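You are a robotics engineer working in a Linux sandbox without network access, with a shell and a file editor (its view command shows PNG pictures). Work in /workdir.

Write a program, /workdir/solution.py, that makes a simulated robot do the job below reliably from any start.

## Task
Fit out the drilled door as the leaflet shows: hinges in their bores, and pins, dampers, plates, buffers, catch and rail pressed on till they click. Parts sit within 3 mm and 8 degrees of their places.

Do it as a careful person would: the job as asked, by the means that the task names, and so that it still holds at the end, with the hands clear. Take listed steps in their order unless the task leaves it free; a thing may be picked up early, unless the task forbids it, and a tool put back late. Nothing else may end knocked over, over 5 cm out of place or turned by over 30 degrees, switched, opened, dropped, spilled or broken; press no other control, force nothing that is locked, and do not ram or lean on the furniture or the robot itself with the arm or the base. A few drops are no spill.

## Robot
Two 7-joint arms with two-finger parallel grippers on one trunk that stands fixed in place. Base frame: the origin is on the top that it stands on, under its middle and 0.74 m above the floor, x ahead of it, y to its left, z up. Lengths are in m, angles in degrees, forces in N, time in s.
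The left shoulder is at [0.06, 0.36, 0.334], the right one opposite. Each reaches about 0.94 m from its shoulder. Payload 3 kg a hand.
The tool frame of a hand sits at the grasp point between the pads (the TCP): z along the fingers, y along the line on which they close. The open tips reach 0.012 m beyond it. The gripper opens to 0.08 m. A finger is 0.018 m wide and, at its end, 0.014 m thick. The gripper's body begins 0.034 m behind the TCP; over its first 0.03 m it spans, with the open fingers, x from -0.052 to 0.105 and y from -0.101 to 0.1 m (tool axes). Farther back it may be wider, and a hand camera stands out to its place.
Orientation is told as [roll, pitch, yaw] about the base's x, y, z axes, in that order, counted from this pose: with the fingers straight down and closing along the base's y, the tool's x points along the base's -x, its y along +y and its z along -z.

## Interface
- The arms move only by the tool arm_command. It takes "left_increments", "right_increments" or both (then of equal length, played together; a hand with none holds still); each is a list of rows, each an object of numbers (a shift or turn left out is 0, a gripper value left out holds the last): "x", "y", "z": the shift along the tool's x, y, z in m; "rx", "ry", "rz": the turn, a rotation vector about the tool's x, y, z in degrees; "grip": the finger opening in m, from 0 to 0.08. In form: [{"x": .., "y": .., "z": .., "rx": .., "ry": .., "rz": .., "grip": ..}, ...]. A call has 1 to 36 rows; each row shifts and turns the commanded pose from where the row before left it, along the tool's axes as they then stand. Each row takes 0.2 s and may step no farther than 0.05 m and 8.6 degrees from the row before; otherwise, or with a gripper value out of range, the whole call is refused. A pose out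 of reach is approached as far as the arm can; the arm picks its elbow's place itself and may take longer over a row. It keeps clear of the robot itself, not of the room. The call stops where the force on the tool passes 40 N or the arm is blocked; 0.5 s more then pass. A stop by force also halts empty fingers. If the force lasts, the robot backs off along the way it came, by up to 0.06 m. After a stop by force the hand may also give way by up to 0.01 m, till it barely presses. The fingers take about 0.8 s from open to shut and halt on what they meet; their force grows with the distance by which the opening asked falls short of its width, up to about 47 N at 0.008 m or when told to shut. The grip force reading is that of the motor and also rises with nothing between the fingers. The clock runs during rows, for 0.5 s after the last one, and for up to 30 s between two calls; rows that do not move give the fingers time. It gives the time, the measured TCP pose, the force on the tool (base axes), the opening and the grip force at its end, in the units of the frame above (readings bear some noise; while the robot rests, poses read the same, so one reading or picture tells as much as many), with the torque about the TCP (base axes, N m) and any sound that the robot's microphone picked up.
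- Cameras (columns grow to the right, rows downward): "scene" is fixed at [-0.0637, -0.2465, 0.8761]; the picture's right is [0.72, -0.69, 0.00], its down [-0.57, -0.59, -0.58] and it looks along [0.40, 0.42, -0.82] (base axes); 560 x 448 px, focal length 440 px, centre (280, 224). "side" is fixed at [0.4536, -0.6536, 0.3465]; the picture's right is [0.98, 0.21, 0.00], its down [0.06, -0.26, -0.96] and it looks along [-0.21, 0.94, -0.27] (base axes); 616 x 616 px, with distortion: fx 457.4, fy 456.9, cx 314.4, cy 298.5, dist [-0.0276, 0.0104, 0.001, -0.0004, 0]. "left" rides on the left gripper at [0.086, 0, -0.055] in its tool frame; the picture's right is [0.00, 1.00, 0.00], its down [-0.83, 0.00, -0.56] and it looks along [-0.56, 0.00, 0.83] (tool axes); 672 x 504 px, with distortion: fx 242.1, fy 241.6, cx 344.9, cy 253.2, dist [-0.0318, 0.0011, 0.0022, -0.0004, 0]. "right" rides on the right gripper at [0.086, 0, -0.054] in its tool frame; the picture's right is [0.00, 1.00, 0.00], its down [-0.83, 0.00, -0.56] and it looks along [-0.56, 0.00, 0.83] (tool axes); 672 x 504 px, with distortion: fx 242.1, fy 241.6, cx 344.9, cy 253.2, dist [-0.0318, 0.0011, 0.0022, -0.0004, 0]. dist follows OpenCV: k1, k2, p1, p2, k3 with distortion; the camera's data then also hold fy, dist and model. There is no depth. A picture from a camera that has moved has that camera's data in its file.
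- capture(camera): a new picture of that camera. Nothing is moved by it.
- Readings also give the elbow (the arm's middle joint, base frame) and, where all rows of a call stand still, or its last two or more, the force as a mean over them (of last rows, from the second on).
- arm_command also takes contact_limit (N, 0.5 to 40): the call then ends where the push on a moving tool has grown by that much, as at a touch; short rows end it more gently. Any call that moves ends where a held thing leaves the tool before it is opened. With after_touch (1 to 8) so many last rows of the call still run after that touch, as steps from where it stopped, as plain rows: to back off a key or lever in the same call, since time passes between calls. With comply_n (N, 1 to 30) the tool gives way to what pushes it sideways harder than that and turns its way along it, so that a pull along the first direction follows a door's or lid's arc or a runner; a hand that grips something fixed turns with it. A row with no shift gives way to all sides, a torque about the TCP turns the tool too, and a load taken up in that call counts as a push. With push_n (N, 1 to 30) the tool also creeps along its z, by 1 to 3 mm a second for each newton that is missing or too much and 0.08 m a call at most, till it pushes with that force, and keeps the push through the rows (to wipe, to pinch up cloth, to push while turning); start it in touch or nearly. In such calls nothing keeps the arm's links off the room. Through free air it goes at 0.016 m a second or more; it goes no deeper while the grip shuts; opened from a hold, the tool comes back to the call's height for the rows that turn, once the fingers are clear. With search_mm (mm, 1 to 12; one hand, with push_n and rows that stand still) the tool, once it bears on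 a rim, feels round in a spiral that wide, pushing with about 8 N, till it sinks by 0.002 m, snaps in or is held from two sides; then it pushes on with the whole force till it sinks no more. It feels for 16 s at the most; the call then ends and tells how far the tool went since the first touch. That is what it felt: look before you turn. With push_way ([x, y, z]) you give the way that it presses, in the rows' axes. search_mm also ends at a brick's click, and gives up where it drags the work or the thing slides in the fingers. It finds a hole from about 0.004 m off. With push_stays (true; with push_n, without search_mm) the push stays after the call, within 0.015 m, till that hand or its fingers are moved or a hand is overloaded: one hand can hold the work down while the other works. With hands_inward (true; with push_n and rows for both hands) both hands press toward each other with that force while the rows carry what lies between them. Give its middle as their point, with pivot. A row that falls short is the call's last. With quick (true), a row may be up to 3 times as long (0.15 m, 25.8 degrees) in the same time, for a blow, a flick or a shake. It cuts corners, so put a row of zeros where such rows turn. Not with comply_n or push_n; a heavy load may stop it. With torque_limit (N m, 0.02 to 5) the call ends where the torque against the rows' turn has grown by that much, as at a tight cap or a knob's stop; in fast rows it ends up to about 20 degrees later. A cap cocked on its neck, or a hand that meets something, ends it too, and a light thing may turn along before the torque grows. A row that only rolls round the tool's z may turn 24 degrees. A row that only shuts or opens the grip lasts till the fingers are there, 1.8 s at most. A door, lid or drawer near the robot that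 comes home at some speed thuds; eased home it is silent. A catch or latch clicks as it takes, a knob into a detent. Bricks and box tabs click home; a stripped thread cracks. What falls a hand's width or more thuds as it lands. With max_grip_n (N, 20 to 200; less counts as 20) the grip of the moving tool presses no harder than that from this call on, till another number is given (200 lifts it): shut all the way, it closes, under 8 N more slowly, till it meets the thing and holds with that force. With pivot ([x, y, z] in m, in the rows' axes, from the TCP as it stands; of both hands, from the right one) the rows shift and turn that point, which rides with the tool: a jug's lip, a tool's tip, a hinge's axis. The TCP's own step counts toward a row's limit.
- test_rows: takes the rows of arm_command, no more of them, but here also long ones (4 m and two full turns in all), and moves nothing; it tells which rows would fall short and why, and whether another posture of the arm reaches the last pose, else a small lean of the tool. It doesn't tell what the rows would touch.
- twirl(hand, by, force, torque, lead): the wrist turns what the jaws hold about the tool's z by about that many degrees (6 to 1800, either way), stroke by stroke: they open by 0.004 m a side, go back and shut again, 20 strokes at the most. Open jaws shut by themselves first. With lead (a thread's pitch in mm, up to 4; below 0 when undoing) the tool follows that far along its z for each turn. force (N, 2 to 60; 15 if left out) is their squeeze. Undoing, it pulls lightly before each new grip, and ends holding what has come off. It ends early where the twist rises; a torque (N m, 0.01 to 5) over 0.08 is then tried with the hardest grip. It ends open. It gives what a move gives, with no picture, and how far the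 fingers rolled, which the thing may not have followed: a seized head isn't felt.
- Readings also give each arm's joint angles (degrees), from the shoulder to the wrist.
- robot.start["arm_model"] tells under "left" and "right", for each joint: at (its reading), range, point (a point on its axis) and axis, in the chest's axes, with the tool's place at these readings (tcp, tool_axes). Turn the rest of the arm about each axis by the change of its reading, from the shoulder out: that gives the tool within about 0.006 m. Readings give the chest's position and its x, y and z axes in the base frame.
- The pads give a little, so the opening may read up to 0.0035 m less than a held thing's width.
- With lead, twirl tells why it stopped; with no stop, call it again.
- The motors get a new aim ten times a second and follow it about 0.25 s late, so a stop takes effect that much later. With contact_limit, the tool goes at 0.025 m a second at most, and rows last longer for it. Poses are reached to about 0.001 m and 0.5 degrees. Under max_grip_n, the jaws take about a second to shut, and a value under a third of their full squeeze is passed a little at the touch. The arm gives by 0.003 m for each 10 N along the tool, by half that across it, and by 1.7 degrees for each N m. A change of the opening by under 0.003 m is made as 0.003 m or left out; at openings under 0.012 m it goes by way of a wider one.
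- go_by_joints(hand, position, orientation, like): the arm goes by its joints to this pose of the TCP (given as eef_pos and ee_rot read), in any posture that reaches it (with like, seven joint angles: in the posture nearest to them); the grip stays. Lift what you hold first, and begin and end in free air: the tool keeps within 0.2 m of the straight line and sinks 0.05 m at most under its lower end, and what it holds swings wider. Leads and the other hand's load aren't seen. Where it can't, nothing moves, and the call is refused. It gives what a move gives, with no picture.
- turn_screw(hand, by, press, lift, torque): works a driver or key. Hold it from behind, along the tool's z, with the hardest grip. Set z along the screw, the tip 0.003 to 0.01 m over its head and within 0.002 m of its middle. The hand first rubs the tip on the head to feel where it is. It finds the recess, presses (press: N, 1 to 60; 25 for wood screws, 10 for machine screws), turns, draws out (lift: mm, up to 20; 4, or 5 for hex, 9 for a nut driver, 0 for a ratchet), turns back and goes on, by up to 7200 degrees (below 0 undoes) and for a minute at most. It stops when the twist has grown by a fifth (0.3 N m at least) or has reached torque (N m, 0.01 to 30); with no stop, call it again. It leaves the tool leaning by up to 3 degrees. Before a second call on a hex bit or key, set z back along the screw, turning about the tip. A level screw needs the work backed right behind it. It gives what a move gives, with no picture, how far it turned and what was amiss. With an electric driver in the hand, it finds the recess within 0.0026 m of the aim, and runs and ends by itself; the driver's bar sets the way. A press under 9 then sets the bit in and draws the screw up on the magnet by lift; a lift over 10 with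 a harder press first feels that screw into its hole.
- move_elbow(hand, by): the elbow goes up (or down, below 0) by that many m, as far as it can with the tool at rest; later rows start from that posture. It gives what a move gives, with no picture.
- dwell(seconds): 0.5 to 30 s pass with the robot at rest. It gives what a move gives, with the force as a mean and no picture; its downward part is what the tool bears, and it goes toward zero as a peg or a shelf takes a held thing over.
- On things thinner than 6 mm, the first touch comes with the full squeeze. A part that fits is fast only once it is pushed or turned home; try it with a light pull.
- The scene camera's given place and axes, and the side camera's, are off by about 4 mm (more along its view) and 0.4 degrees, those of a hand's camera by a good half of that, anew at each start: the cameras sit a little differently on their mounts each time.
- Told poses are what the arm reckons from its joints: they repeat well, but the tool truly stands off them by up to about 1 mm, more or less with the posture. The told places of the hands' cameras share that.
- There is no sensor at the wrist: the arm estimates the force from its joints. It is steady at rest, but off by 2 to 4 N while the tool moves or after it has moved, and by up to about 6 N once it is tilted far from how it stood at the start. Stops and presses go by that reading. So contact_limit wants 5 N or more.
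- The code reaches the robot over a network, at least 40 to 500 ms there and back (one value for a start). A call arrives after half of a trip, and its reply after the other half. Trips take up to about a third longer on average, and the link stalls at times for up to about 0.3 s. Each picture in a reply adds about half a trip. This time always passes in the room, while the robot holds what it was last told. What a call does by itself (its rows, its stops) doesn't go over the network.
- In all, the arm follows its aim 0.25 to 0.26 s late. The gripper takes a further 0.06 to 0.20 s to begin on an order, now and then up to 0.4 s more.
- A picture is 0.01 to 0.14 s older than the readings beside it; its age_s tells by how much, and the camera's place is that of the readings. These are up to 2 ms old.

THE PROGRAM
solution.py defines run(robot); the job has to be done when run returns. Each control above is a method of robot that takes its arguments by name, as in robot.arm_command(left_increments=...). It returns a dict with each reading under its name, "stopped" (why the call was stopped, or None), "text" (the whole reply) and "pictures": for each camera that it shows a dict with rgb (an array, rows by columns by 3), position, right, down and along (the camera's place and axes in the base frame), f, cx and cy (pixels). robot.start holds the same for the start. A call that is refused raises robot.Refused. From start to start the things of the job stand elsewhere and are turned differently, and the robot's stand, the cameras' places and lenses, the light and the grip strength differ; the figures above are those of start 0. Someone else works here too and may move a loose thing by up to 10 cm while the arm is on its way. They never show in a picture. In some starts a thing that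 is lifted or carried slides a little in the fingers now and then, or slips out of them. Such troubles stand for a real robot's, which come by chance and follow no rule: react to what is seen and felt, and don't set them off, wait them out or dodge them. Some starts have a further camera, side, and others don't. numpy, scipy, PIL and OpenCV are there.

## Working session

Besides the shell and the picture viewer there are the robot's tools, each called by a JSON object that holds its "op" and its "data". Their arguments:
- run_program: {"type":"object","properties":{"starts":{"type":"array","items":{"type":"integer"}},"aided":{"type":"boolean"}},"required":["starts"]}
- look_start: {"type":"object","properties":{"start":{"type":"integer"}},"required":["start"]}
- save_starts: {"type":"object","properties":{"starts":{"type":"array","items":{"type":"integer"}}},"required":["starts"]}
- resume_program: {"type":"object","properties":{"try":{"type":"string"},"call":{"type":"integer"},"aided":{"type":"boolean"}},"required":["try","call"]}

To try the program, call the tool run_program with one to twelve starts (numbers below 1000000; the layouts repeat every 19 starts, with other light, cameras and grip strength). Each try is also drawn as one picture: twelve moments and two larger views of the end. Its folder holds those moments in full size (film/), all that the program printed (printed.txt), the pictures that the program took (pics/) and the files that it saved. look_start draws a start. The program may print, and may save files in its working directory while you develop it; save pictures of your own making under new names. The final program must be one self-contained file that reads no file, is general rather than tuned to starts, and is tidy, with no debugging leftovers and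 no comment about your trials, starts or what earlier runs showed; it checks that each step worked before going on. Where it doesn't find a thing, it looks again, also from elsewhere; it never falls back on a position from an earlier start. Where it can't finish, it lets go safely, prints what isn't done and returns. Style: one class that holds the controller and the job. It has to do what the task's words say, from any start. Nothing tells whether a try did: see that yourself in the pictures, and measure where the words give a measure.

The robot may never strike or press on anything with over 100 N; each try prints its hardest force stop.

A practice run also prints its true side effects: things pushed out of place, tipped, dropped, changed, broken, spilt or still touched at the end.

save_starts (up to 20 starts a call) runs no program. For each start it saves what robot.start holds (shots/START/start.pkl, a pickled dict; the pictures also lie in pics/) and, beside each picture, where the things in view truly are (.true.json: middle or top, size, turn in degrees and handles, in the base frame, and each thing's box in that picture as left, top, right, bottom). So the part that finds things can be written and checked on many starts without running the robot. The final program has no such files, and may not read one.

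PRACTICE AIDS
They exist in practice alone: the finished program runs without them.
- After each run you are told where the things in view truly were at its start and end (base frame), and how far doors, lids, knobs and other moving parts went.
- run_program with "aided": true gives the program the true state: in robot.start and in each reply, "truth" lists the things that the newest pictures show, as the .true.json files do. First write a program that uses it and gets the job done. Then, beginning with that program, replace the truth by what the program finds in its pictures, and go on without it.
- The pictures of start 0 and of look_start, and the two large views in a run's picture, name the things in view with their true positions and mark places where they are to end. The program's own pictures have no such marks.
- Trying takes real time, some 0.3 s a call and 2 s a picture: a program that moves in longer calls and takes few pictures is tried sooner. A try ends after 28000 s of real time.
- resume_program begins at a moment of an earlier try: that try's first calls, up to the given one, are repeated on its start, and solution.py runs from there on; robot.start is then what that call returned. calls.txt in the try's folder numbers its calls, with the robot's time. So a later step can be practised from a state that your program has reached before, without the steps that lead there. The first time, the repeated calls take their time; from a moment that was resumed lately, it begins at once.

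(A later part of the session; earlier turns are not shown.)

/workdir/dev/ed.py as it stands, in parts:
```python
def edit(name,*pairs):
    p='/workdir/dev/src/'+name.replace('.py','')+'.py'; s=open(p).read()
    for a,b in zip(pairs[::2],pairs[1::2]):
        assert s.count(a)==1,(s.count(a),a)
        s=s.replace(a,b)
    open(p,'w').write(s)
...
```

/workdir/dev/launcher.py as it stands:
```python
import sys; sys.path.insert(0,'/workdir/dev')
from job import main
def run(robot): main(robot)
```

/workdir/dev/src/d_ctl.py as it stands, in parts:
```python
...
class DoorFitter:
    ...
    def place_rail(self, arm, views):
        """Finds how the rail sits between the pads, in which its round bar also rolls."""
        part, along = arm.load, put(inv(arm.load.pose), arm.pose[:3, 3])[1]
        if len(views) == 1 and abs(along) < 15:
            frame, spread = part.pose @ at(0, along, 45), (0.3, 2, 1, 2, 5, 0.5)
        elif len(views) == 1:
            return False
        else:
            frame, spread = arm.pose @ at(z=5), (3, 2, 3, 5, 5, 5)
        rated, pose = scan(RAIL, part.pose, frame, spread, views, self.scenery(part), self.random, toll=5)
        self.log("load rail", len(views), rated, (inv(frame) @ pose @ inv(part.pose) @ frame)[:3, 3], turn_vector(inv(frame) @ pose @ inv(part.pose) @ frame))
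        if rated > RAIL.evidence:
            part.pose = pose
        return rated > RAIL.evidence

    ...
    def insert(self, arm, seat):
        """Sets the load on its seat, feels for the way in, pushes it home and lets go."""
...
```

{"op": "run_program", "data": {"starts": [79,41,34,48,49,54,56,21], "aided": true}}

```text
start 79: the program ran to its end; ended at 246 s after 106 calls; force stops 0; side effects: none; picture: runs/028_start79/film.png
truly, at the start (base frame, m): cup hinge middle [0.305, 0.364, 0.035], turned 69.0 degrees; cup hinge middle [0.325, 0.145, 0.044], turned -90.0 degrees; hinge damper middle [0.503, 0.346, 0.011], turned -67.0 degrees; cross plate middle [0.236, 0.14, 0.021], turned -90.0 degrees; hinge damper middle [0.411, 0.218, 0.02], turned 32.0 degrees; cross plate middle [0.221, 0.245, 0.021], turned -166.0 degrees; locking pin middle [0.352, -0.313, 0.015], turned -83.0 degrees; locking pin middle [0.321, -0.378, 0.015], turned -115.0 degrees; locking pin middle [0.207, -0.381, 0.015], turned 157.0 degrees; locking pin middle [0.333, -0.345, 0.024], turned -90.0 degrees; door buffer middle [0.487, -0.368, 0.007], turned -150.0 degrees; door buffer middle [0.289, -0.518, 0.01], turned 19.0 degrees; catch button middle [0.367, -0.494, 0.011], turned 9.0 degrees; glove rail middle [0.31, -0.42, 0.04], turned 0.0 degrees; door leaflet middle [0.581, -0.099, 0.133], turned -91.0 degrees; drilled door middle [0.29, -0.105, 0.018], turned -90.0 degrees
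truly, at the end (base frame, m): cup hinge middle [0.305, 0.364, 0.035], turned 69.0 degrees; cup hinge middle [0.325, 0.145, 0.044], turned -90.0 degrees; hinge damper middle [0.503, 0.346, 0.011], turned -67.0 degrees; cross plate middle [0.236, 0.14, 0.021], turned -90.0 degrees; hinge damper middle [0.411, 0.219, 0.02], turned 32.0 degrees; cross plate middle [0.221, 0.245, 0.021], turned -166.0 degrees; locking pin middle [0.351, -0.313, 0.015], turned -173.0 degrees; locking pin middle [0.32, -0.377, 0.015], turned 156.0 degrees; locking pin middle [0.208, -0.38, 0.015], turned 68.0 degrees; locking pin middle [0.333, -0.345, 0.024], turned -90.0 degrees; door buffer middle [0.487, -0.368, 0.007], turned -150.0 degrees; door buffer middle [0.289, -0.518, 0.01], turned 19.0 degrees; catch button middle [0.367, -0.494, 0.011], turned 9.0 degrees; glove rail middle [0.265, -0.105, 0.042], turned 90.0 degrees
The door is fitted out.

start 41: the program ran to its end; ended at 244 s after 104 calls; force stops 0; side effects: none; picture: runs/028_start41/film.png
truly, at the start (base frame, m): cup hinge middle [0.305, 0.364, 0.035], turned 69.0 degrees; cup hinge middle [0.325, 0.145, 0.044], turned -90.0 degrees; hinge damper middle [0.503, 0.346, 0.011], turned -67.0 degrees; cross plate middle [0.236, 0.14, 0.021], turned -90.0 degrees; hinge damper middle [0.411, 0.218, 0.02], turned 32.0 degrees; cross plate middle [0.221, 0.245, 0.021], turned -166.0 degrees; locking pin middle [0.352, -0.313, 0.015], turned -83.0 degrees; locking pin middle [0.321, -0.378, 0.015], turned -115.0 degrees; locking pin middle [0.207, -0.381, 0.015], turned 157.0 degrees; locking pin middle [0.333, -0.345, 0.024], turned -90.0 degrees; door buffer middle [0.487, -0.368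, 0.007], turned -150.0 degrees; door buffer middle [0.289, -0.518, 0.01], turned 19.0 degrees; catch button middle [0.367, -0.494, 0.011], turned 9.0 degrees; glove rail middle [0.31, -0.42, 0.04], turned 0.0 degrees; door leaflet middle [0.581, -0.099, 0.133], turned -91.0 degrees; green kit board middle [0.31, -0.105, 0.013], turned -90.0 degrees
truly, at the end (base frame, m): cup hinge middle [0.305, 0.364, 0.035], turned 69.0 degrees; cup hinge middle [0.325, 0.145, 0.044], turned -90.0 degrees; hinge damper middle [0.503, 0.346, 0.011], turned -67.0 degrees; cross plate middle [0.236, 0.14, 0.021], turned -90.0 degrees; hinge damper middle [0.411, 0.219, 0.02], turned 32.0 degrees; cross plate middle [0.221, 0.245, 0.021], turned -166.0 degrees; locking pin middle [0.351, -0.313, 0.015], turned -173.0 degrees; locking pin middle [0.32, -0.377, 0.015], turned 156.0 degrees; locking pin middle [0.207, -0.382, 0.015], turned -113.0 degrees; locking pin middle [0.333, -0.345, 0.024], turned -90.0 degrees; door buffer middle [0.487, -0.368, 0.007], turned -150.0 degrees; door buffer middle [0.289, -0.518, 0.01], turned 19.0 degrees; catch button middle [0.367, -0.494, 0.011], turned 9.0 degrees; glove rail middle [0.265, -0.105, 0.042], turned 90.0 degrees
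The door is fitted out.

start 34: the program ran to its end; ended at 362 s after 187 calls; force stops 0; side effects: none; picture: runs/028_start34/film.png
truly, at the start (base frame, m): cup hinge middle [0.385, 0.535, 0.035], turned -35.0 degrees; cup hinge middle [0.325, 0.345, 0.044], turned -90.0 degrees; hinge damper middle [0.149, 0.449, 0.018], turned -48.0 degrees; cross plate middle [0.222, 0.383, 0.021], turned 121.0 degrees; hinge damper middle [0.505, 0.361, 0.011], turned 107.0 degrees; cross plate middle [0.245, 0.476, 0.021], turned -137.0 degrees; locking pin middle [0.224, -0.172, 0.015], turned 127.0 degrees; locking pin middle [0.292, -0.174, 0.015], turned 170.0 degrees; locking pin middle [0.287, -0.145, 0.024], turned -90.0 degrees; locking pin middle [0.343, -0.19, 0.015], turned 101.0 degrees; door buffer middle [0.508, -0.152, 0.007], turned 42.0 degrees; door buffer middle [0.425, -0.042, 0.016], turned 124.0 degrees; catch button middle [0.261, -0.278, 0.02], turned -55.0 degrees; glove rail middle [0.31, -0.22, 0.04], turned 0.0 degrees; door leaflet middle [0.583, 0.097, 0.133], turned -90.0 degrees; drilled door middle [0.29, 0.095, 0.018], turned -90.0 degrees
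truly, at the end (base frame, m): cup hinge middle [0.385, 0.535, 0.035], turned -35.0 degrees; cup hinge middle [0.325, 0.345, 0.044], turned -90.0 degrees; hinge damper middle [0.149, 0.449, 0.018], turned -48.0 degrees; cross plate middle [0.222, 0.383, 0.021], turned 121.0 degrees; hinge damper middle [0.505, 0.361, 0.011], turned 107.0 degrees; cross plate middle [0.245, 0.476, 0.021], turned -137.0 degrees; locking pin middle [0.224, -0.172, 0.015], turned 127.0 degrees; locking pin middle [0.292, -0.174, 0.015], turned 170.0 degrees; locking pin middle [0.287, -0.145, 0.024], turned -90.0 degrees; locking pin middle [0.343, -0.19, 0.015], turned 101.0 degrees; door buffer middle [0.508, -0.152, 0.007], turned 42.0 degrees; door buffer middle [0.425, -0.042, 0.016], turned 124.0 degrees; catch button middle [0.261, -0.278, 0.02], turned -55.0 degrees; glove rail middle [0.265, 0.095, 0.042], turned -90.0 degrees; chopstick middle [0.176, -0.67, 0.002], turned -90.0 degrees; chopstick middle [0.16, -0.67, 0.002], turned -90.0 degrees
The door is fitted out.

start 48: the program ran to its end; ended at 321 s after 161 calls; force stops 0; side effects: none; picture: runs/028_start48/film.png
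truly, at the start (base frame, m): cup hinge middle [0.375, 0.514, 0.035], turned 60.0 degrees; cup hinge middle [0.325, 0.345, 0.044], turned -90.0 degrees; hinge damper middle [0.2, 0.422, 0.02], turned 31.0 degrees; cross plate middle [0.236, 0.34, 0.021], turned -90.0 degrees; hinge damper middle [0.101, 0.506, 0.011], turned 104.0 degrees; cross plate middle [0.4, 0.365, 0.021], turned -127.0 degrees; locking pin middle [0.177, -0.173, 0.015], turned -9.0 degrees; locking pin middle [0.351, -0.118, 0.015], turned -67.0 degrees; locking pin middle [0.208, -0.174, 0.015], turned -51.0 degrees; locking pin middle [0.324, -0.168, 0.015], turned -9.0 degrees; door buffer middle [0.453, -0.17, 0.016], turned -166.0 degrees; door buffer middle [0.504, -0.207, 0.007], turned 158.0 degrees; catch button middle [0.439, -0.093, 0.02], turned 108.0 degrees; glove rail middle [0.31, -0.22, 0.04], turned 0.0 degrees; door leaflet middle [0.572, 0.11, 0.133], turned -92.0 degrees
truly, at the end (base frame, m): cup hinge middle [0.375, 0.514, 0.035], turned 60.0 degrees; cup hinge middle [0.325, 0.345, 0.044], turned -90.0 degrees; hinge damper middle [0.2, 0.422, 0.02], turned 31.0 degrees; cross plate middle [0.236, 0.34, 0.021], turned -90.0 degrees; hinge damper middle [0.101, 0.506, 0.011], turned 104.0 degrees; cross plate middle [0.4, 0.365, 0.021], turned -127.0 degrees; locking pin middle [0.177, -0.172, 0.015], turned 80.0 degrees; locking pin middle [0.35, -0.118, 0.015], turned -156.0 degrees; locking pin middle [0.207, -0.175, 0.015], turned -141.0 degrees; locking pin middle [0.324, -0.167, 0.015], turned 80.0 degrees; door buffer middle [0.452, -0.167, 0.016], turned 108.0 degrees; door buffer middle [0.504, -0.207, 0.007], turned 158.0 degrees; catch button middle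 [0.439, -0.093, 0.02], turned 108.0 degrees; glove rail middle [0.265, 0.095, 0.042], turned -90.0 degrees; chopstick middle [0.176, -0.67, 0.002], turned -90.0 degrees; chopstick middle [0.16, -0.67, 0.002], turned -90.0 degrees
The door is fitted out.

start 49: the program ran to its end; ended at 266 s after 117 calls; force stops 0; side effects: none; picture: runs/028_start49/film.png
truly, at the start (base frame, m): cup hinge middle [0.39, 0.564, 0.044], turned -12.0 degrees; cup hinge middle [0.325, 0.445, 0.044], turned -90.0 degrees; hinge damper middle [0.325, 0.598, 0.011], turned 173.0 degrees; cross plate middle [0.222, 0.482, 0.021], turned 107.0 degrees; hinge damper middle [0.127, 0.534, 0.011], turned -100.0 degrees; cross plate middle [0.229, 0.573, 0.021], turned 50.0 degrees; locking pin middle [0.195, -0.045, 0.024], turned -90.0 degrees; locking pin middle [0.164, -0.088, 0.015], turned 64.0 degrees; locking pin middle [0.287, -0.045, 0.024], turned -90.0 degrees; locking pin middle [0.271, -0.088, 0.015], turned 65.0 degrees; door buffer middle [0.271, -0.165, 0.016], turned 172.0 degrees; door buffer middle [0.449, -0.075, 0.016], turned 85.0 degrees; catch button middle [0.156, -0.178, 0.02], turned -30.0 degrees; glove rail middle [0.31, -0.12, 0.04], turned 0.0 degrees; door leaflet middle [0.565, 0.195, 0.133], turned -90.0 degrees; green kit board middle [0.31, 0.195, 0.013], turned -90.0 degrees
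truly, at the end (base frame, m): cup hinge middle [0.39, 0.564, 0.044], turned -12.0 degrees; cup hinge middle [0.325, 0.445, 0.044], turned -90.0 degrees; hinge damper middle [0.325, 0.598, 0.011], turned 173.0 degrees; cross plate middle [0.222, 0.482, 0.021], turned 107.0 degrees; hinge damper middle [0.127, 0.534, 0.011], turned -100.0 degrees; cross plate middle [0.229, 0.573, 0.021], turned 50.0 degrees; locking pin middle [0.195, -0.045, 0.024], turned -90.0 degrees; locking pin middle [0.165, -0.088, 0.015], turned 23.0 degrees; locking pin middle [0.287, -0.045, 0.024], turned -90.0 degrees; locking pin middle [0.272, -0.088, 0.015], turned 24.0 degrees; door buffer middle [0.269, -0.167, 0.016], turned -140.0 degrees; door buffer middle [0.449, -0.072, 0.016], turned 92.0 degrees; catch button middle [0.156, -0.178, 0.02], turned -30.0 degrees; glove rail middle [0.265, 0.195, 0.042], turned -90.0 degrees; chopstick middle [0.176, -0.57, 0.002], turned -90.0 degrees; chopstick middle [0.16, -0.57, 0.002], turned -90.0 degrees
The door is fitted out.

start 54: the program ran to its end; ended at 302 s after 129 calls; force stops 0; side effects: none; picture: runs/028_start54/film.png
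truly, at the start (base frame, m): cup hinge middle [0.528, 0.485, 0.016], turned -74.0 degrees; cup hinge middle [0.325, 0.345, 0.044], turned -90.0 degrees; hinge damper middle [0.402, 0.337, 0.02], turned -108.0 degrees; cross plate middle [0.236, 0.34, 0.021], turned -90.0 degrees; hinge damper middle [0.203, 0.464, 0.02], turned -97.0 degrees; cross plate middle [0.264, 0.449, 0.021], turned 127.0 degrees; locking pin middle [0.195, -0.145, 0.024], turned -90.0 degrees; locking pin middle [0.332, -0.118, 0.015], turned 6.0 degrees; locking pin middle [0.287, -0.145, 0.024], turned -90.0 degrees; locking pin middle [0.196, -0.184, 0.015], turned 36.0 degrees; door buffer middle [0.21, -0.311, 0.007], turned -51.0 degrees; door buffer middle [0.338, -0.28, 0.016], turned 127.0 degrees; catch button middle [0.127, -0.249, 0.011], turned 18.0 degrees; glove rail middle [0.31, -0.22, 0.04], turned 0.0 degrees; door leaflet middle [0.577, 0.106, 0.133], turned -92.0 degrees
truly, at the end (base frame, m): cup hinge middle [0.528, 0.485, 0.016], turned -74.0 degrees; cup hinge middle [0.325, 0.345, 0.044], turned -90.0 degrees; hinge damper middle [0.402, 0.337, 0.02], turned -108.0 degrees; cross plate middle [0.236, 0.34, 0.021], turned -90.0 degrees; hinge damper middle [0.202, 0.464, 0.02], turned -97.0 degrees; cross plate middle [0.264, 0.449, 0.021], turned 127.0 degrees; locking pin middle [0.195, -0.145, 0.024], turned -90.0 degrees; locking pin middle [0.332, -0.118, 0.015], turned 95.0 degrees; locking pin middle [0.287, -0.145, 0.024], turned -90.0 degrees; locking pin middle [0.195, -0.183, 0.015], turned 125.0 degrees; door buffer middle [0.21, -0.311, 0.007], turned -51.0 degrees; door buffer middle [0.34, -0.278, 0.016], turned 46.0 degrees; catch button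 middle [0.127, -0.249, 0.011], turned 18.0 degrees; glove rail middle [0.263, 0.095, 0.042], turned -90.0 degrees; chopstick middle [0.176, -0.67, 0.002], turned -90.0 degrees; chopstick middle [0.16, -0.67, 0.002], turned -90.0 degrees
The door is fitted out.

start 56: the program ran to its end; ended at 377 s after 184 calls; force stops 0; side effects: none; picture: runs/028_start56/film.png
truly, at the start (base frame, m): cup hinge middle [0.511, 0.43, 0.035], turned 27.0 degrees; cup hinge middle [0.336, 0.374, 0.044], turned 82.0 degrees; hinge damper middle [0.311, 0.487, 0.016], turned -170.0 degrees; cross plate middle [0.236, 0.34, 0.021], turned -90.0 degrees; hinge damper middle [0.349, 0.537, 0.011], turned 80.0 degrees; cross plate middle [0.209, 0.432, 0.021], turned -52.0 degrees; locking pin middle [0.187, -0.175, 0.015], turned -164.0 degrees; locking pin middle [0.226, -0.182, 0.015], turned 164.0 degrees; locking pin middle [0.259, -0.191, 0.015], turned -140.0 degrees; locking pin middle [0.336, -0.17, 0.015], turned 118.0 degrees; door buffer middle [0.281, -0.286, 0.016], turned -31.0 degrees; door buffer middle [0.329, -0.296, 0.007], turned -86.0 degrees; catch button middle [0.429, -0.239, 0.02], turned -27.0 degrees; glove rail middle [0.31, -0.22, 0.04], turned 0.0 degrees; door leaflet middle [0.577, 0.104, 0.133], turned -89.0 degrees; drilled door middle [0.29, 0.095, 0.018], turned -90.0 degrees
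truly, at the end (base frame, m): cup hinge middle [0.511, 0.43, 0.035], turned 27.0 degrees; cup hinge middle [0.336, 0.374, 0.044], turned 82.0 degrees; hinge damper middle [0.311, 0.487, 0.016], turned -171.0 degrees; cross plate middle [0.236, 0.34, 0.021], turned -90.0 degrees; hinge damper middle [0.349, 0.537, 0.011], turned 80.0 degrees; cross plate middle [0.209, 0.432, 0.021], turned -52.0 degrees; locking pin middle [0.187, -0.175, 0.015], turned -164.0 degrees; locking pin middle [0.226, -0.182, 0.015], turned 164.0 degrees; locking pin middle [0.259, -0.191, 0.015], turned -140.0 degrees; locking pin middle [0.336, -0.17, 0.015], turned 118.0 degrees; door buffer middle [0.281, -0.286, 0.016], turned -31.0 degrees; door buffer middle [0.329, -0.296, 0.007], turned -86.0 degrees; catch button middle [0.429, -0.239, 0.02], turned -27.0 degrees; glove rail middle [0.265, 0.095, 0.042], turned -90.0 degrees; chopstick middle [0.176, -0.67, 0.002], turned -90.0 degrees; chopstick middle [0.16, -0.67, 0.002], turned -90.0 degrees
The door is fitted out.

start 21: the program ran to its end; ended at 342 s after 189 calls; force stops 0; side effects: none; picture: runs/028_start21/film.png
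truly, at the start (base frame, m): cup hinge middle [0.484, 0.429, 0.035], turned 140.0 degrees; cup hinge middle [0.358, 0.231, 0.044], turned 98.0 degrees; hinge damper middle [0.346, 0.449, 0.011], turned 136.0 degrees; cross plate middle [0.242, 0.279, 0.021], turned 21.0 degrees; hinge damper middle [0.359, 0.365, 0.02], turned -141.0 degrees; cross plate middle [0.46, 0.281, 0.021], turned 61.0 degrees; locking pin middle [0.315, -0.28, 0.015], turned -91.0 degrees; locking pin middle [0.331, -0.215, 0.015], turned -92.0 degrees; locking pin middle [0.206, -0.287, 0.015], turned 167.0 degrees; locking pin middle [0.275, -0.292, 0.015], turned -118.0 degrees; door buffer middle [0.438, -0.047, 0.016], turned -105.0 degrees; door buffer middle [0.421, -0.286, 0.016], turned 166.0 degrees; catch button middle [0.332, -0.397, 0.011], turned 89.0 degrees; glove rail middle [0.31, -0.32, 0.04], turned 0.0 degrees; door leaflet middle [0.571, -0.014, 0.133], turned -90.0 degrees; green kit board middle [0.31, -0.005, 0.013], turned -90.0 degrees
truly, at the end (base frame, m): cup hinge middle [0.484, 0.429, 0.035], turned 140.0 degrees; cup hinge middle [0.358, 0.231, 0.044], turned 98.0 degrees; cross plate middle [0.242, 0.279, 0.021], turned 21.0 degrees; hinge damper middle [0.359, 0.365, 0.02], turned -141.0 degrees; cross plate middle [0.46, 0.281, 0.021], turned 61.0 degrees; locking pin middle [0.314, -0.28, 0.015], turned -180.0 degrees; locking pin middle [0.33, -0.215, 0.015], turned 179.0 degrees; locking pin middle [0.206, -0.286, 0.015], turned 78.0 degrees; locking pin middle [0.274, -0.291, 0.015], turned 153.0 degrees; door buffer middle [0.435, -0.047, 0.016], turned 179.0 degrees; door buffer middle [0.422, -0.283, 0.016], turned 79.0 degrees; catch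 button middle [0.332, -0.397, 0.011], turned 89.0 degrees; glove rail middle [0.265, -0.005, 0.042], turned -90.0 degrees; chopstick middle [0.176, -0.77, 0.002], turned -90.0 degrees; chopstick middle [0.16, -0.77, 0.002], turned -90.0 degrees
The door is fitted out.
```

```bash
cd /workdir; for s in 79 41 34 48 49 54 56 21; do echo "== $s"; awk '/plans rail/{p=1} p' runs/028_start$s/log.txt| grep -E "load rail|SETBACK|TRUTH|pushed|height|refit door" | sed -e 's/np.float64//g' -e 's/  */ /g' | cut -c1-150; done
```

```text
== 79
 load rail 1 121.11 [-0.3 2.5 -1.6] [-1.2 2.1 -0.4]
 TRUTH rail [ 266. -106. 115.] yaw 90.0 tilt 0 mine-true [ 0.4 -1.6 -1.4] my tilt 2 yaw 89
 refit door [ 0. -0.4 -0.2] [-0. 0. 0.] 648.02 730.56
 TRUTH rail [ 266. -104. 68.] yaw 91.0 tilt 2 mine-true [ 0.3 -1.5 -2.1] my tilt 0 yaw -270
 height -0.07 of 11
 pushed -1.43 [-1. -0.5] 1
 refit door [0.1 0.2 0. ] [-0. 0. 0.] 590.68 661.48
 TRUTH rail [ 265. -105. 42.] yaw 90.0 tilt 0 mine-true [ 1.1 -0.8 -0.6] my tilt 0 yaw -90
== 41
 load rail 1 118.14 [-0.3 1.8 -0.9] [-2. 0.2 -1.1]
 TRUTH rail [ 266. -106. 115.] yaw 90.0 tilt 2 mine-true [ 0.8 -1. -0.9] my tilt 2 yaw 89
 refit door [-0.7 -0.1 -0. ] [-0. 0. 0.] 715.15 805.0
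 TRUTH rail [ 265. -105. 67.] yaw 91.0 tilt 3 mine-true [ 1.2 1.3 -0.7] my tilt 0 yaw 90
 height 10.92 of 11
 height hop [0. 2.3 0. ] 0.82
 pushed -0.95 [-0.8 2.3] 1
 refit door [ 0. 0.4 -0. ] [-0. 0. -0.] 645.33 730.6
 TRUTH rail [ 265. -105. 42.] yaw 90.0 tilt 0 mine-true [ 0.9 -0.6 -0.4] my tilt 0 yaw -90
== 34
 load rail 1 87.42 [-0.6 0.4 -0. ] [-1.2 1.3 0.6]
 TRUTH rail [278. 84. 116.] yaw -90.0 tilt 2 mine-true [-0.8 0.1 -1.1] my tilt 2 yaw -89
 refit door [-1.9 -0.7 -0.1] [-0. 0. 0.1] 402.52 482.24
 TRUTH rail [266. 95. 68.] yaw -90.0 tilt 1 mine-true [ 1.9 0.4 -1.5] my tilt 0 yaw -90
 height 9.64 of 11
 height hop [0. 2.3 0. ] 9.54
 height hop [-0. -2.3 0. ] 9.74
 height hop [-2. 1.2 0. ] 9.44
 height hop [ 2. -1.2 0. ] 9.34
 height hop [-2. -1.1 0. ] 9.64
 height hop [2. 1.2 0. ] 9.14
 pushed 8.94 [2.8 0.9] 0
 SETBACK the rail does not go in
 refit door [-0.2 0.5 -0. ] [0. 0. 0.1] 2445.14 3477.7
 load rail 1 73.84 [-2.1 0.7 1.5] [-1.3 6.6 0.2]
 load rail 2 51.88 [1.2 1.8 0.2] [-1.5 0.7 0.5]
 TRUTH rail [261. 78. 117.] yaw -90.0 tilt 5 mine-true [ 0.9 1.1 -0.9] my tilt 5 yaw -91
 refit door [-0. -0.6 0. ] [-0. 0. -0.1] 451.12 547.11
 TRUTH rail [263. 95. 67.] yaw -90.0 tilt 1 mine-true [ 0.7 1.5 -0.7] my tilt 0 yaw -90
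 height 10.11 of 11
 height hop [0. 2.3 0. ] 9.22
 height hop [-0. -2.3 0. ] 10.41
 height hop [-2. 1.2 0. ] 10.01
 height hop [ 2. -1.2 0. ] 10.12
 height hop [-2. -1.1 0. ] 10.22
 height hop [2. 1.2 0. ] 8.32
 pushed -0.78 [2.3 1.5] 1
 refit door [0.3 0.7 0.2] [-0. 0. -0.1] 493.01 618.23
 TRUTH rail [265. 95. 42.] yaw -90.0 tilt 0 mine-true [-0.9 0.9 -0.2] my tilt 0 yaw -90
== 48
 load rail 1 86.19 [-1. 0.3 -1.2] [-1.5 9.2 0.4]
 TRUTH rail [278. 82. 115.] yaw -90.0 tilt 0 mine-true [-4.6 0.7 -0.3] my tilt 9 yaw -90
 refit door [-1.6 1. 0.4] [-0. 0. 0.1] 528.67 627.96
 TRUTH rail [270. 95. 67.] yaw -90.0 tilt 10 mine-true [-7.1 0.3 -1.1] my tilt 0 yaw -90
 height 9.74 of 11
 height hop [0. 2.3 0. ] 9.44
 height hop [-0. -2.3 0. ] 9.43
 height hop [-2. 1.2 0. ] 9.41
 height hop [ 2. -1.2 0. ] 9.43
 height hop [-2. -1.1 0. ] 9.13
 height hop [2. 1.2 0. ] 9.02
 pushed 8.91 [3.4 1.4] 0
 SETBACK the rail does not go in
 refit door [-0.3 -0.4 -0. ] [-0. 0. 0.1] 3307.86 4028.86
 load rail 1 21.63 [ 0.9 0.1 -4. ] [-1.6 -7.5 -1.2]
 load rail 2 65.6 [ 0.3 4.2 -2.5] [-5.3 0. -0. ]
 TRUTH rail [282. 83. 117.] yaw -90.0 tilt 5 mine-true [ 0.2 0.6 -0.2] my tilt 5 yaw -90
 refit door [ 0.3 -0.1 -0.4] [-0. 0. 0.] 438.99 491.72
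 TRUTH rail [262. 95. 67.] yaw -90.0 tilt 0 mine-true [ 1. 1.4 -0.3] my tilt 0 yaw -90
 height 1.59 of 11
 pushed -1.01 [ 1.6 -0.3] 1
 refit door [-0.4 0.4 0.6] [-0. 0. -0.1] 502.54 598.1
 TRUTH rail [265. 95. 42.] yaw -90.0 tilt 0 mine-true [-1.6 1.4 0.2] my tilt 0 yaw -90
== 49
 load rail 1 62.57 [-2.1 0.2 -1. ] [ 0.3 -4.7 0.1]
 TRUTH rail [264. 194. 116.] yaw -89.0 tilt 2 mine-true [-1.1 0.2 -2. ] my tilt 5 yaw -89
 refit door [ 1.3 0.9 -0.3] [ 0. -0. -0.1] 366.76 426.58
 TRUTH rail [264. 194. 69.] yaw -90.0 tilt 3 mine-true [-1.7 -2.1 -2.2] my tilt 0 yaw -90
 height 8.68 of 11
 height hop [0. 2.3 0. ] 8.97
 height hop [-0. -2.3 0. ] -0.45
 pushed -1.54 [-1.4 -2. ] 1
 refit door [ 0.5 0.3 -0. ] [ 0. -0. -0.] 439.02 488.53
 TRUTH rail [265. 195. 42.] yaw -90.0 tilt 0 mine-true [-0.5 0.6 -0.7] my tilt 0 yaw -90
== 54
 load rail 1 53.81 [-1.8 -2.2 -0.6] [-3.2 10.4 1. ]
 TRUTH rail [278. 81. 114.] yaw -90.0 tilt 1 mine-true [-5.5 -2.1 0.8] my tilt 11 yaw -89
 refit door [-1. 0.7 0.2] [-0. 0. 0.1] 513.18 610.67
 TRUTH rail [270. 96. 67.] yaw -91.0 tilt 12 mine-true [-0.5 -0.8 -0.7] my tilt 0 yaw -90
 height 9.14 of 11
 height hop [0. 2.3 0. ] 9.24
 height hop [-0. -2.3 0. ] 8.64
 height hop [-2. 1.2 0. ] 8.14
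 height hop [ 2. -1.2 0. ] 9.15
 height hop [-2. -1.1 0. ] 3.05
 pushed -3.24 [ 3.9 -1.8] 1
 refit door [-2.1 -0.2 -0.2] [-0. 0. -0.] 555.67 658.91
 TRUTH rail [263. 95. 42.] yaw -90.0 tilt 0 mine-true [-1.2 0.1 -0.4] my tilt 0 yaw -90
== 56
 load rail 1 100.37 [-0.4 0.3 -2.1] [-1.1 0.6 -0.4]
 TRUTH rail [278. 83. 115.] yaw -90.0 tilt 2 mine-true [-0.8 0.5 -1.7] my tilt 1 yaw -90
 refit door [-1.5 -0.8 -0.3] [-0. 0. -0.] 434.57 490.66
 TRUTH rail [265. 95. 68.] yaw -90.0 tilt 2 mine-true [ 0.6 5.5 -1.9] my tilt 0 yaw -91
 height 9.56 of 11
 height hop [0. 2.3 0. ] 9.17
 height hop [-0. -2.3 0. ] 9.27
 height hop [-2. 1.2 0. ] 9.17
 height hop [ 2. -1.2 0. ] 8.97
 height hop [-2. -1.1 0. ] 8.97
 height hop [2. 1.2 0. ] 9.07
 pushed 8.87 [3.3 1.2] 0
 SETBACK the rail does not go in
 refit door [0.1 0.8 0. ] [ 0. -0. 0.] 2990.5 3834.63
 load rail 1 80.47 [-0.6 -4.3 0.5] [0.5 5.9 0.3]
 load rail 2 56.05 [ 0.7 1.7 -3.1] [-1.2 0.4 0.6]
 TRUTH rail [263. 92. 117.] yaw -90.0 tilt 5 mine-true [1.4 0.2 1.7] my tilt 5 yaw -91
 refit door [-0.1 -0.9 -0. ] [-0. 0. -0.1] 467.49 531.2
 TRUTH rail [263. 96. 64.] yaw -89.0 tilt 1 mine-true [2.1 0.7 2.2] my tilt 0 yaw -90
 height 11.4 of 11
 height hop [0. 2.3 0. ] 12.29
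 height hop [-0. -2.3 0. ] 12.3
 height hop [-2. 1.2 0. ] 12.09
 height hop [ 2. -1.2 0. ] 10.1
 height hop [-2. -1.1 0. ] 12.3
 height hop [2. 1.2 0. ] 2.6
 pushed 0.9 [2.5 0.2] 1
 refit door [0.2 1. 0.1] [-0. 0. -0.1] 520.86 615.4
 TRUTH rail [265. 95. 42.] yaw -90.0 tilt 0 mine-true [-0.4 1.2 -0.6] my tilt 0 yaw -90
== 21
 load rail 1 99.21 [ 0.1 1.5 -0.7] [-0.4 -1.7 0. ]
 TRUTH rail [267. -4. 114.] yaw -90.0 tilt 0 mine-true [0.7 0.1 0.4] my tilt 2 yaw -90
 refit door [-0.6 1.7 0.1] [0. 0. 0.1] 369.1 412.37
 TRUTH rail [264. -7. 67.] yaw -91.0 tilt 2 mine-true [-3.7 2.7 0.1] my tilt 0 yaw -91
 height 10.85 of 11
 height hop [0. 2.3 0. ] 10.8
 height hop [-0. -2.3 0. ] 10.8
 height hop [-2. 1.2 0. ] 10.8
 height hop [ 2. -1.2 0. ] 10.75
 height hop [-2. -1.1 0. ] 10.8
 height hop [2. 1.2 0. ] 10.8
 pushed 10.7 [2.8 1.2] 0
 SETBACK the rail does not go in
 refit door [ 0.1 -0.6 -0. ] [0. 0. 0.2] 3548.9 4452.78
 load rail 1 20.33 [ 0.9 1.7 -5.2] [-5.2 -2. -0.3]
 load rail 1 -10.26 [ 0.4 -2.5 -1.8] [-0.3 -5.3 0.4]
 SETBACK the rail is not seen between the fingers
 load rail 1 23.71 [ 0.8 1.2 -6.5] [-3.5 -1.2 -0.7]
 load rail 2 137.57 [-2.9 4.7 -2.1] [3.6 0.5 1.2]
 TRUTH rail [336. 36. 152.] yaw -11.0 tilt 42 mine-true [ 0.6 -0.1 0.6] my tilt 43 yaw -30
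 refit door [ 0. 0.4 -0.2] [ 0. 0. -0.1] 450.62 504.55
 TRUTH rail [267. -3. 67.] yaw -89.0 tilt 2 mine-true [-0.7 -1. -0.5] my tilt 0 yaw -90
 height 10.72 of 11
 height hop [0. 2.3 0. ] 10.83
 height hop [-0. -2.3 0. ] 10.42
 height hop [-2. 1.2 0. ] 10.62
 height hop [ 2. -1.2 0. ] 10.52
 height hop [-2. -1.1 0. ] 1.11
 pushed -0.49 [-0.4 -2.1] 1
 refit door [-0.2 -0.1 0.2] [-0. -0. -0.] 445.09 524.77
 TRUTH rail [265. -5. 42.] yaw -90.0 tilt 0 mine-true [ 0.5 0.7 -0.2] my tilt 0 yaw -90
```

```bash
cd /workdir/dev; cat > /tmp/e.py <<'E'
import sys; sys.path.insert(0,'/workdir/dev')
from ed import *
edit('d_ctl','(0.3, 2, 1, 2, 5, 0.5)','(0.3, 2, 1, 2, 1, 0.5)')
E
python3 /tmp/e.py; cd ..; cp dev/launcher.py solution.py; sed -n 1,60p dev/src/a_geo.py; cat dev/build.py
```

```text
"""Fits out a drilled cabinet door with two arms, guided by the hand cameras.

Lengths are in mm, angles in degrees, forces in N; poses are 4 x 4 matrices in the base frame.
A solid is a box or cylinder: its pose, with the half sizes and a "round" flag in the last row.
"""
import heapq
from itertools import product
from types import SimpleNamespace as Record

import cv2
import numpy as np
from scipy.spatial.transform import Rotation

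X, Y, Z = np.eye(3)


class Setback(Exception):
    """A step did not go as planned and has to be tried afresh."""


# ---------------------------------------------------------------- geometry

def shift(vector):
    vector = np.asarray(vector, float)
    pose = np.tile(np.eye(4), vector.shape[:-1] + (1, 1))
    pose[..., :3, 3] = vector
    return pose


def turn(axis, angle=1.0):
    vector = np.multiply.outer(angle, axis)
    pose = shift(0 * vector)
    pose[..., :3, :3] = Rotation.from_rotvec(vector.reshape(-1, 3), degrees=True).as_matrix().reshape(
        vector.shape + (3,))
    return pose


def turn_vector(pose):
    return Rotation.from_matrix(pose[..., :3, :3]).as_rotvec(degrees=True)


def put(pose, points):
    return np.asarray(points) @ np.swapaxes(pose[..., :3, :3], -1, -2) + (
        pose[:3, 3] if pose.ndim == 2 else pose[..., None, :3, 3])


def unit(vectors):
    vectors = np.asarray(vectors) + 1e-9
    return vectors / np.linalg.norm(vectors, axis=-1, keepdims=True)


def combine(*stacks):
    """All products of one pose from each stack."""
    poses = np.eye(4)[None]
    for stack in stacks:
        poses = (poses[:, None] @ np.reshape(stack, (-1, 4, 4))).reshape(-1, 4, 4)
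    return poses


inv, norm = np.linalg.inv, np.linalg.norm
"""concatenate the source into one self-contained file: build.py OUT"""
import re,sys
out=[]
for name in ('a_geo','b_things','c_vis','d_ctl'):
    s=open(f'/workdir/dev/src/{name}.py').read()
    s=re.sub(r'^from \w+ import \*\n+','',s,flags=re.M)
    s=re.sub(r'^ *self\.(log|compare|checkpoint)\(.*\)\n','',s,flags=re.M)
    out.append(s.strip('\n'))
s='\n\n\n'.join(out)+'\n'
compile(s,'solution.py','exec')
open(sys.argv[1],'w').write(s)
print(len(s.splitlines()),'lines; longest',max(map(len,s.splitlines())))
```

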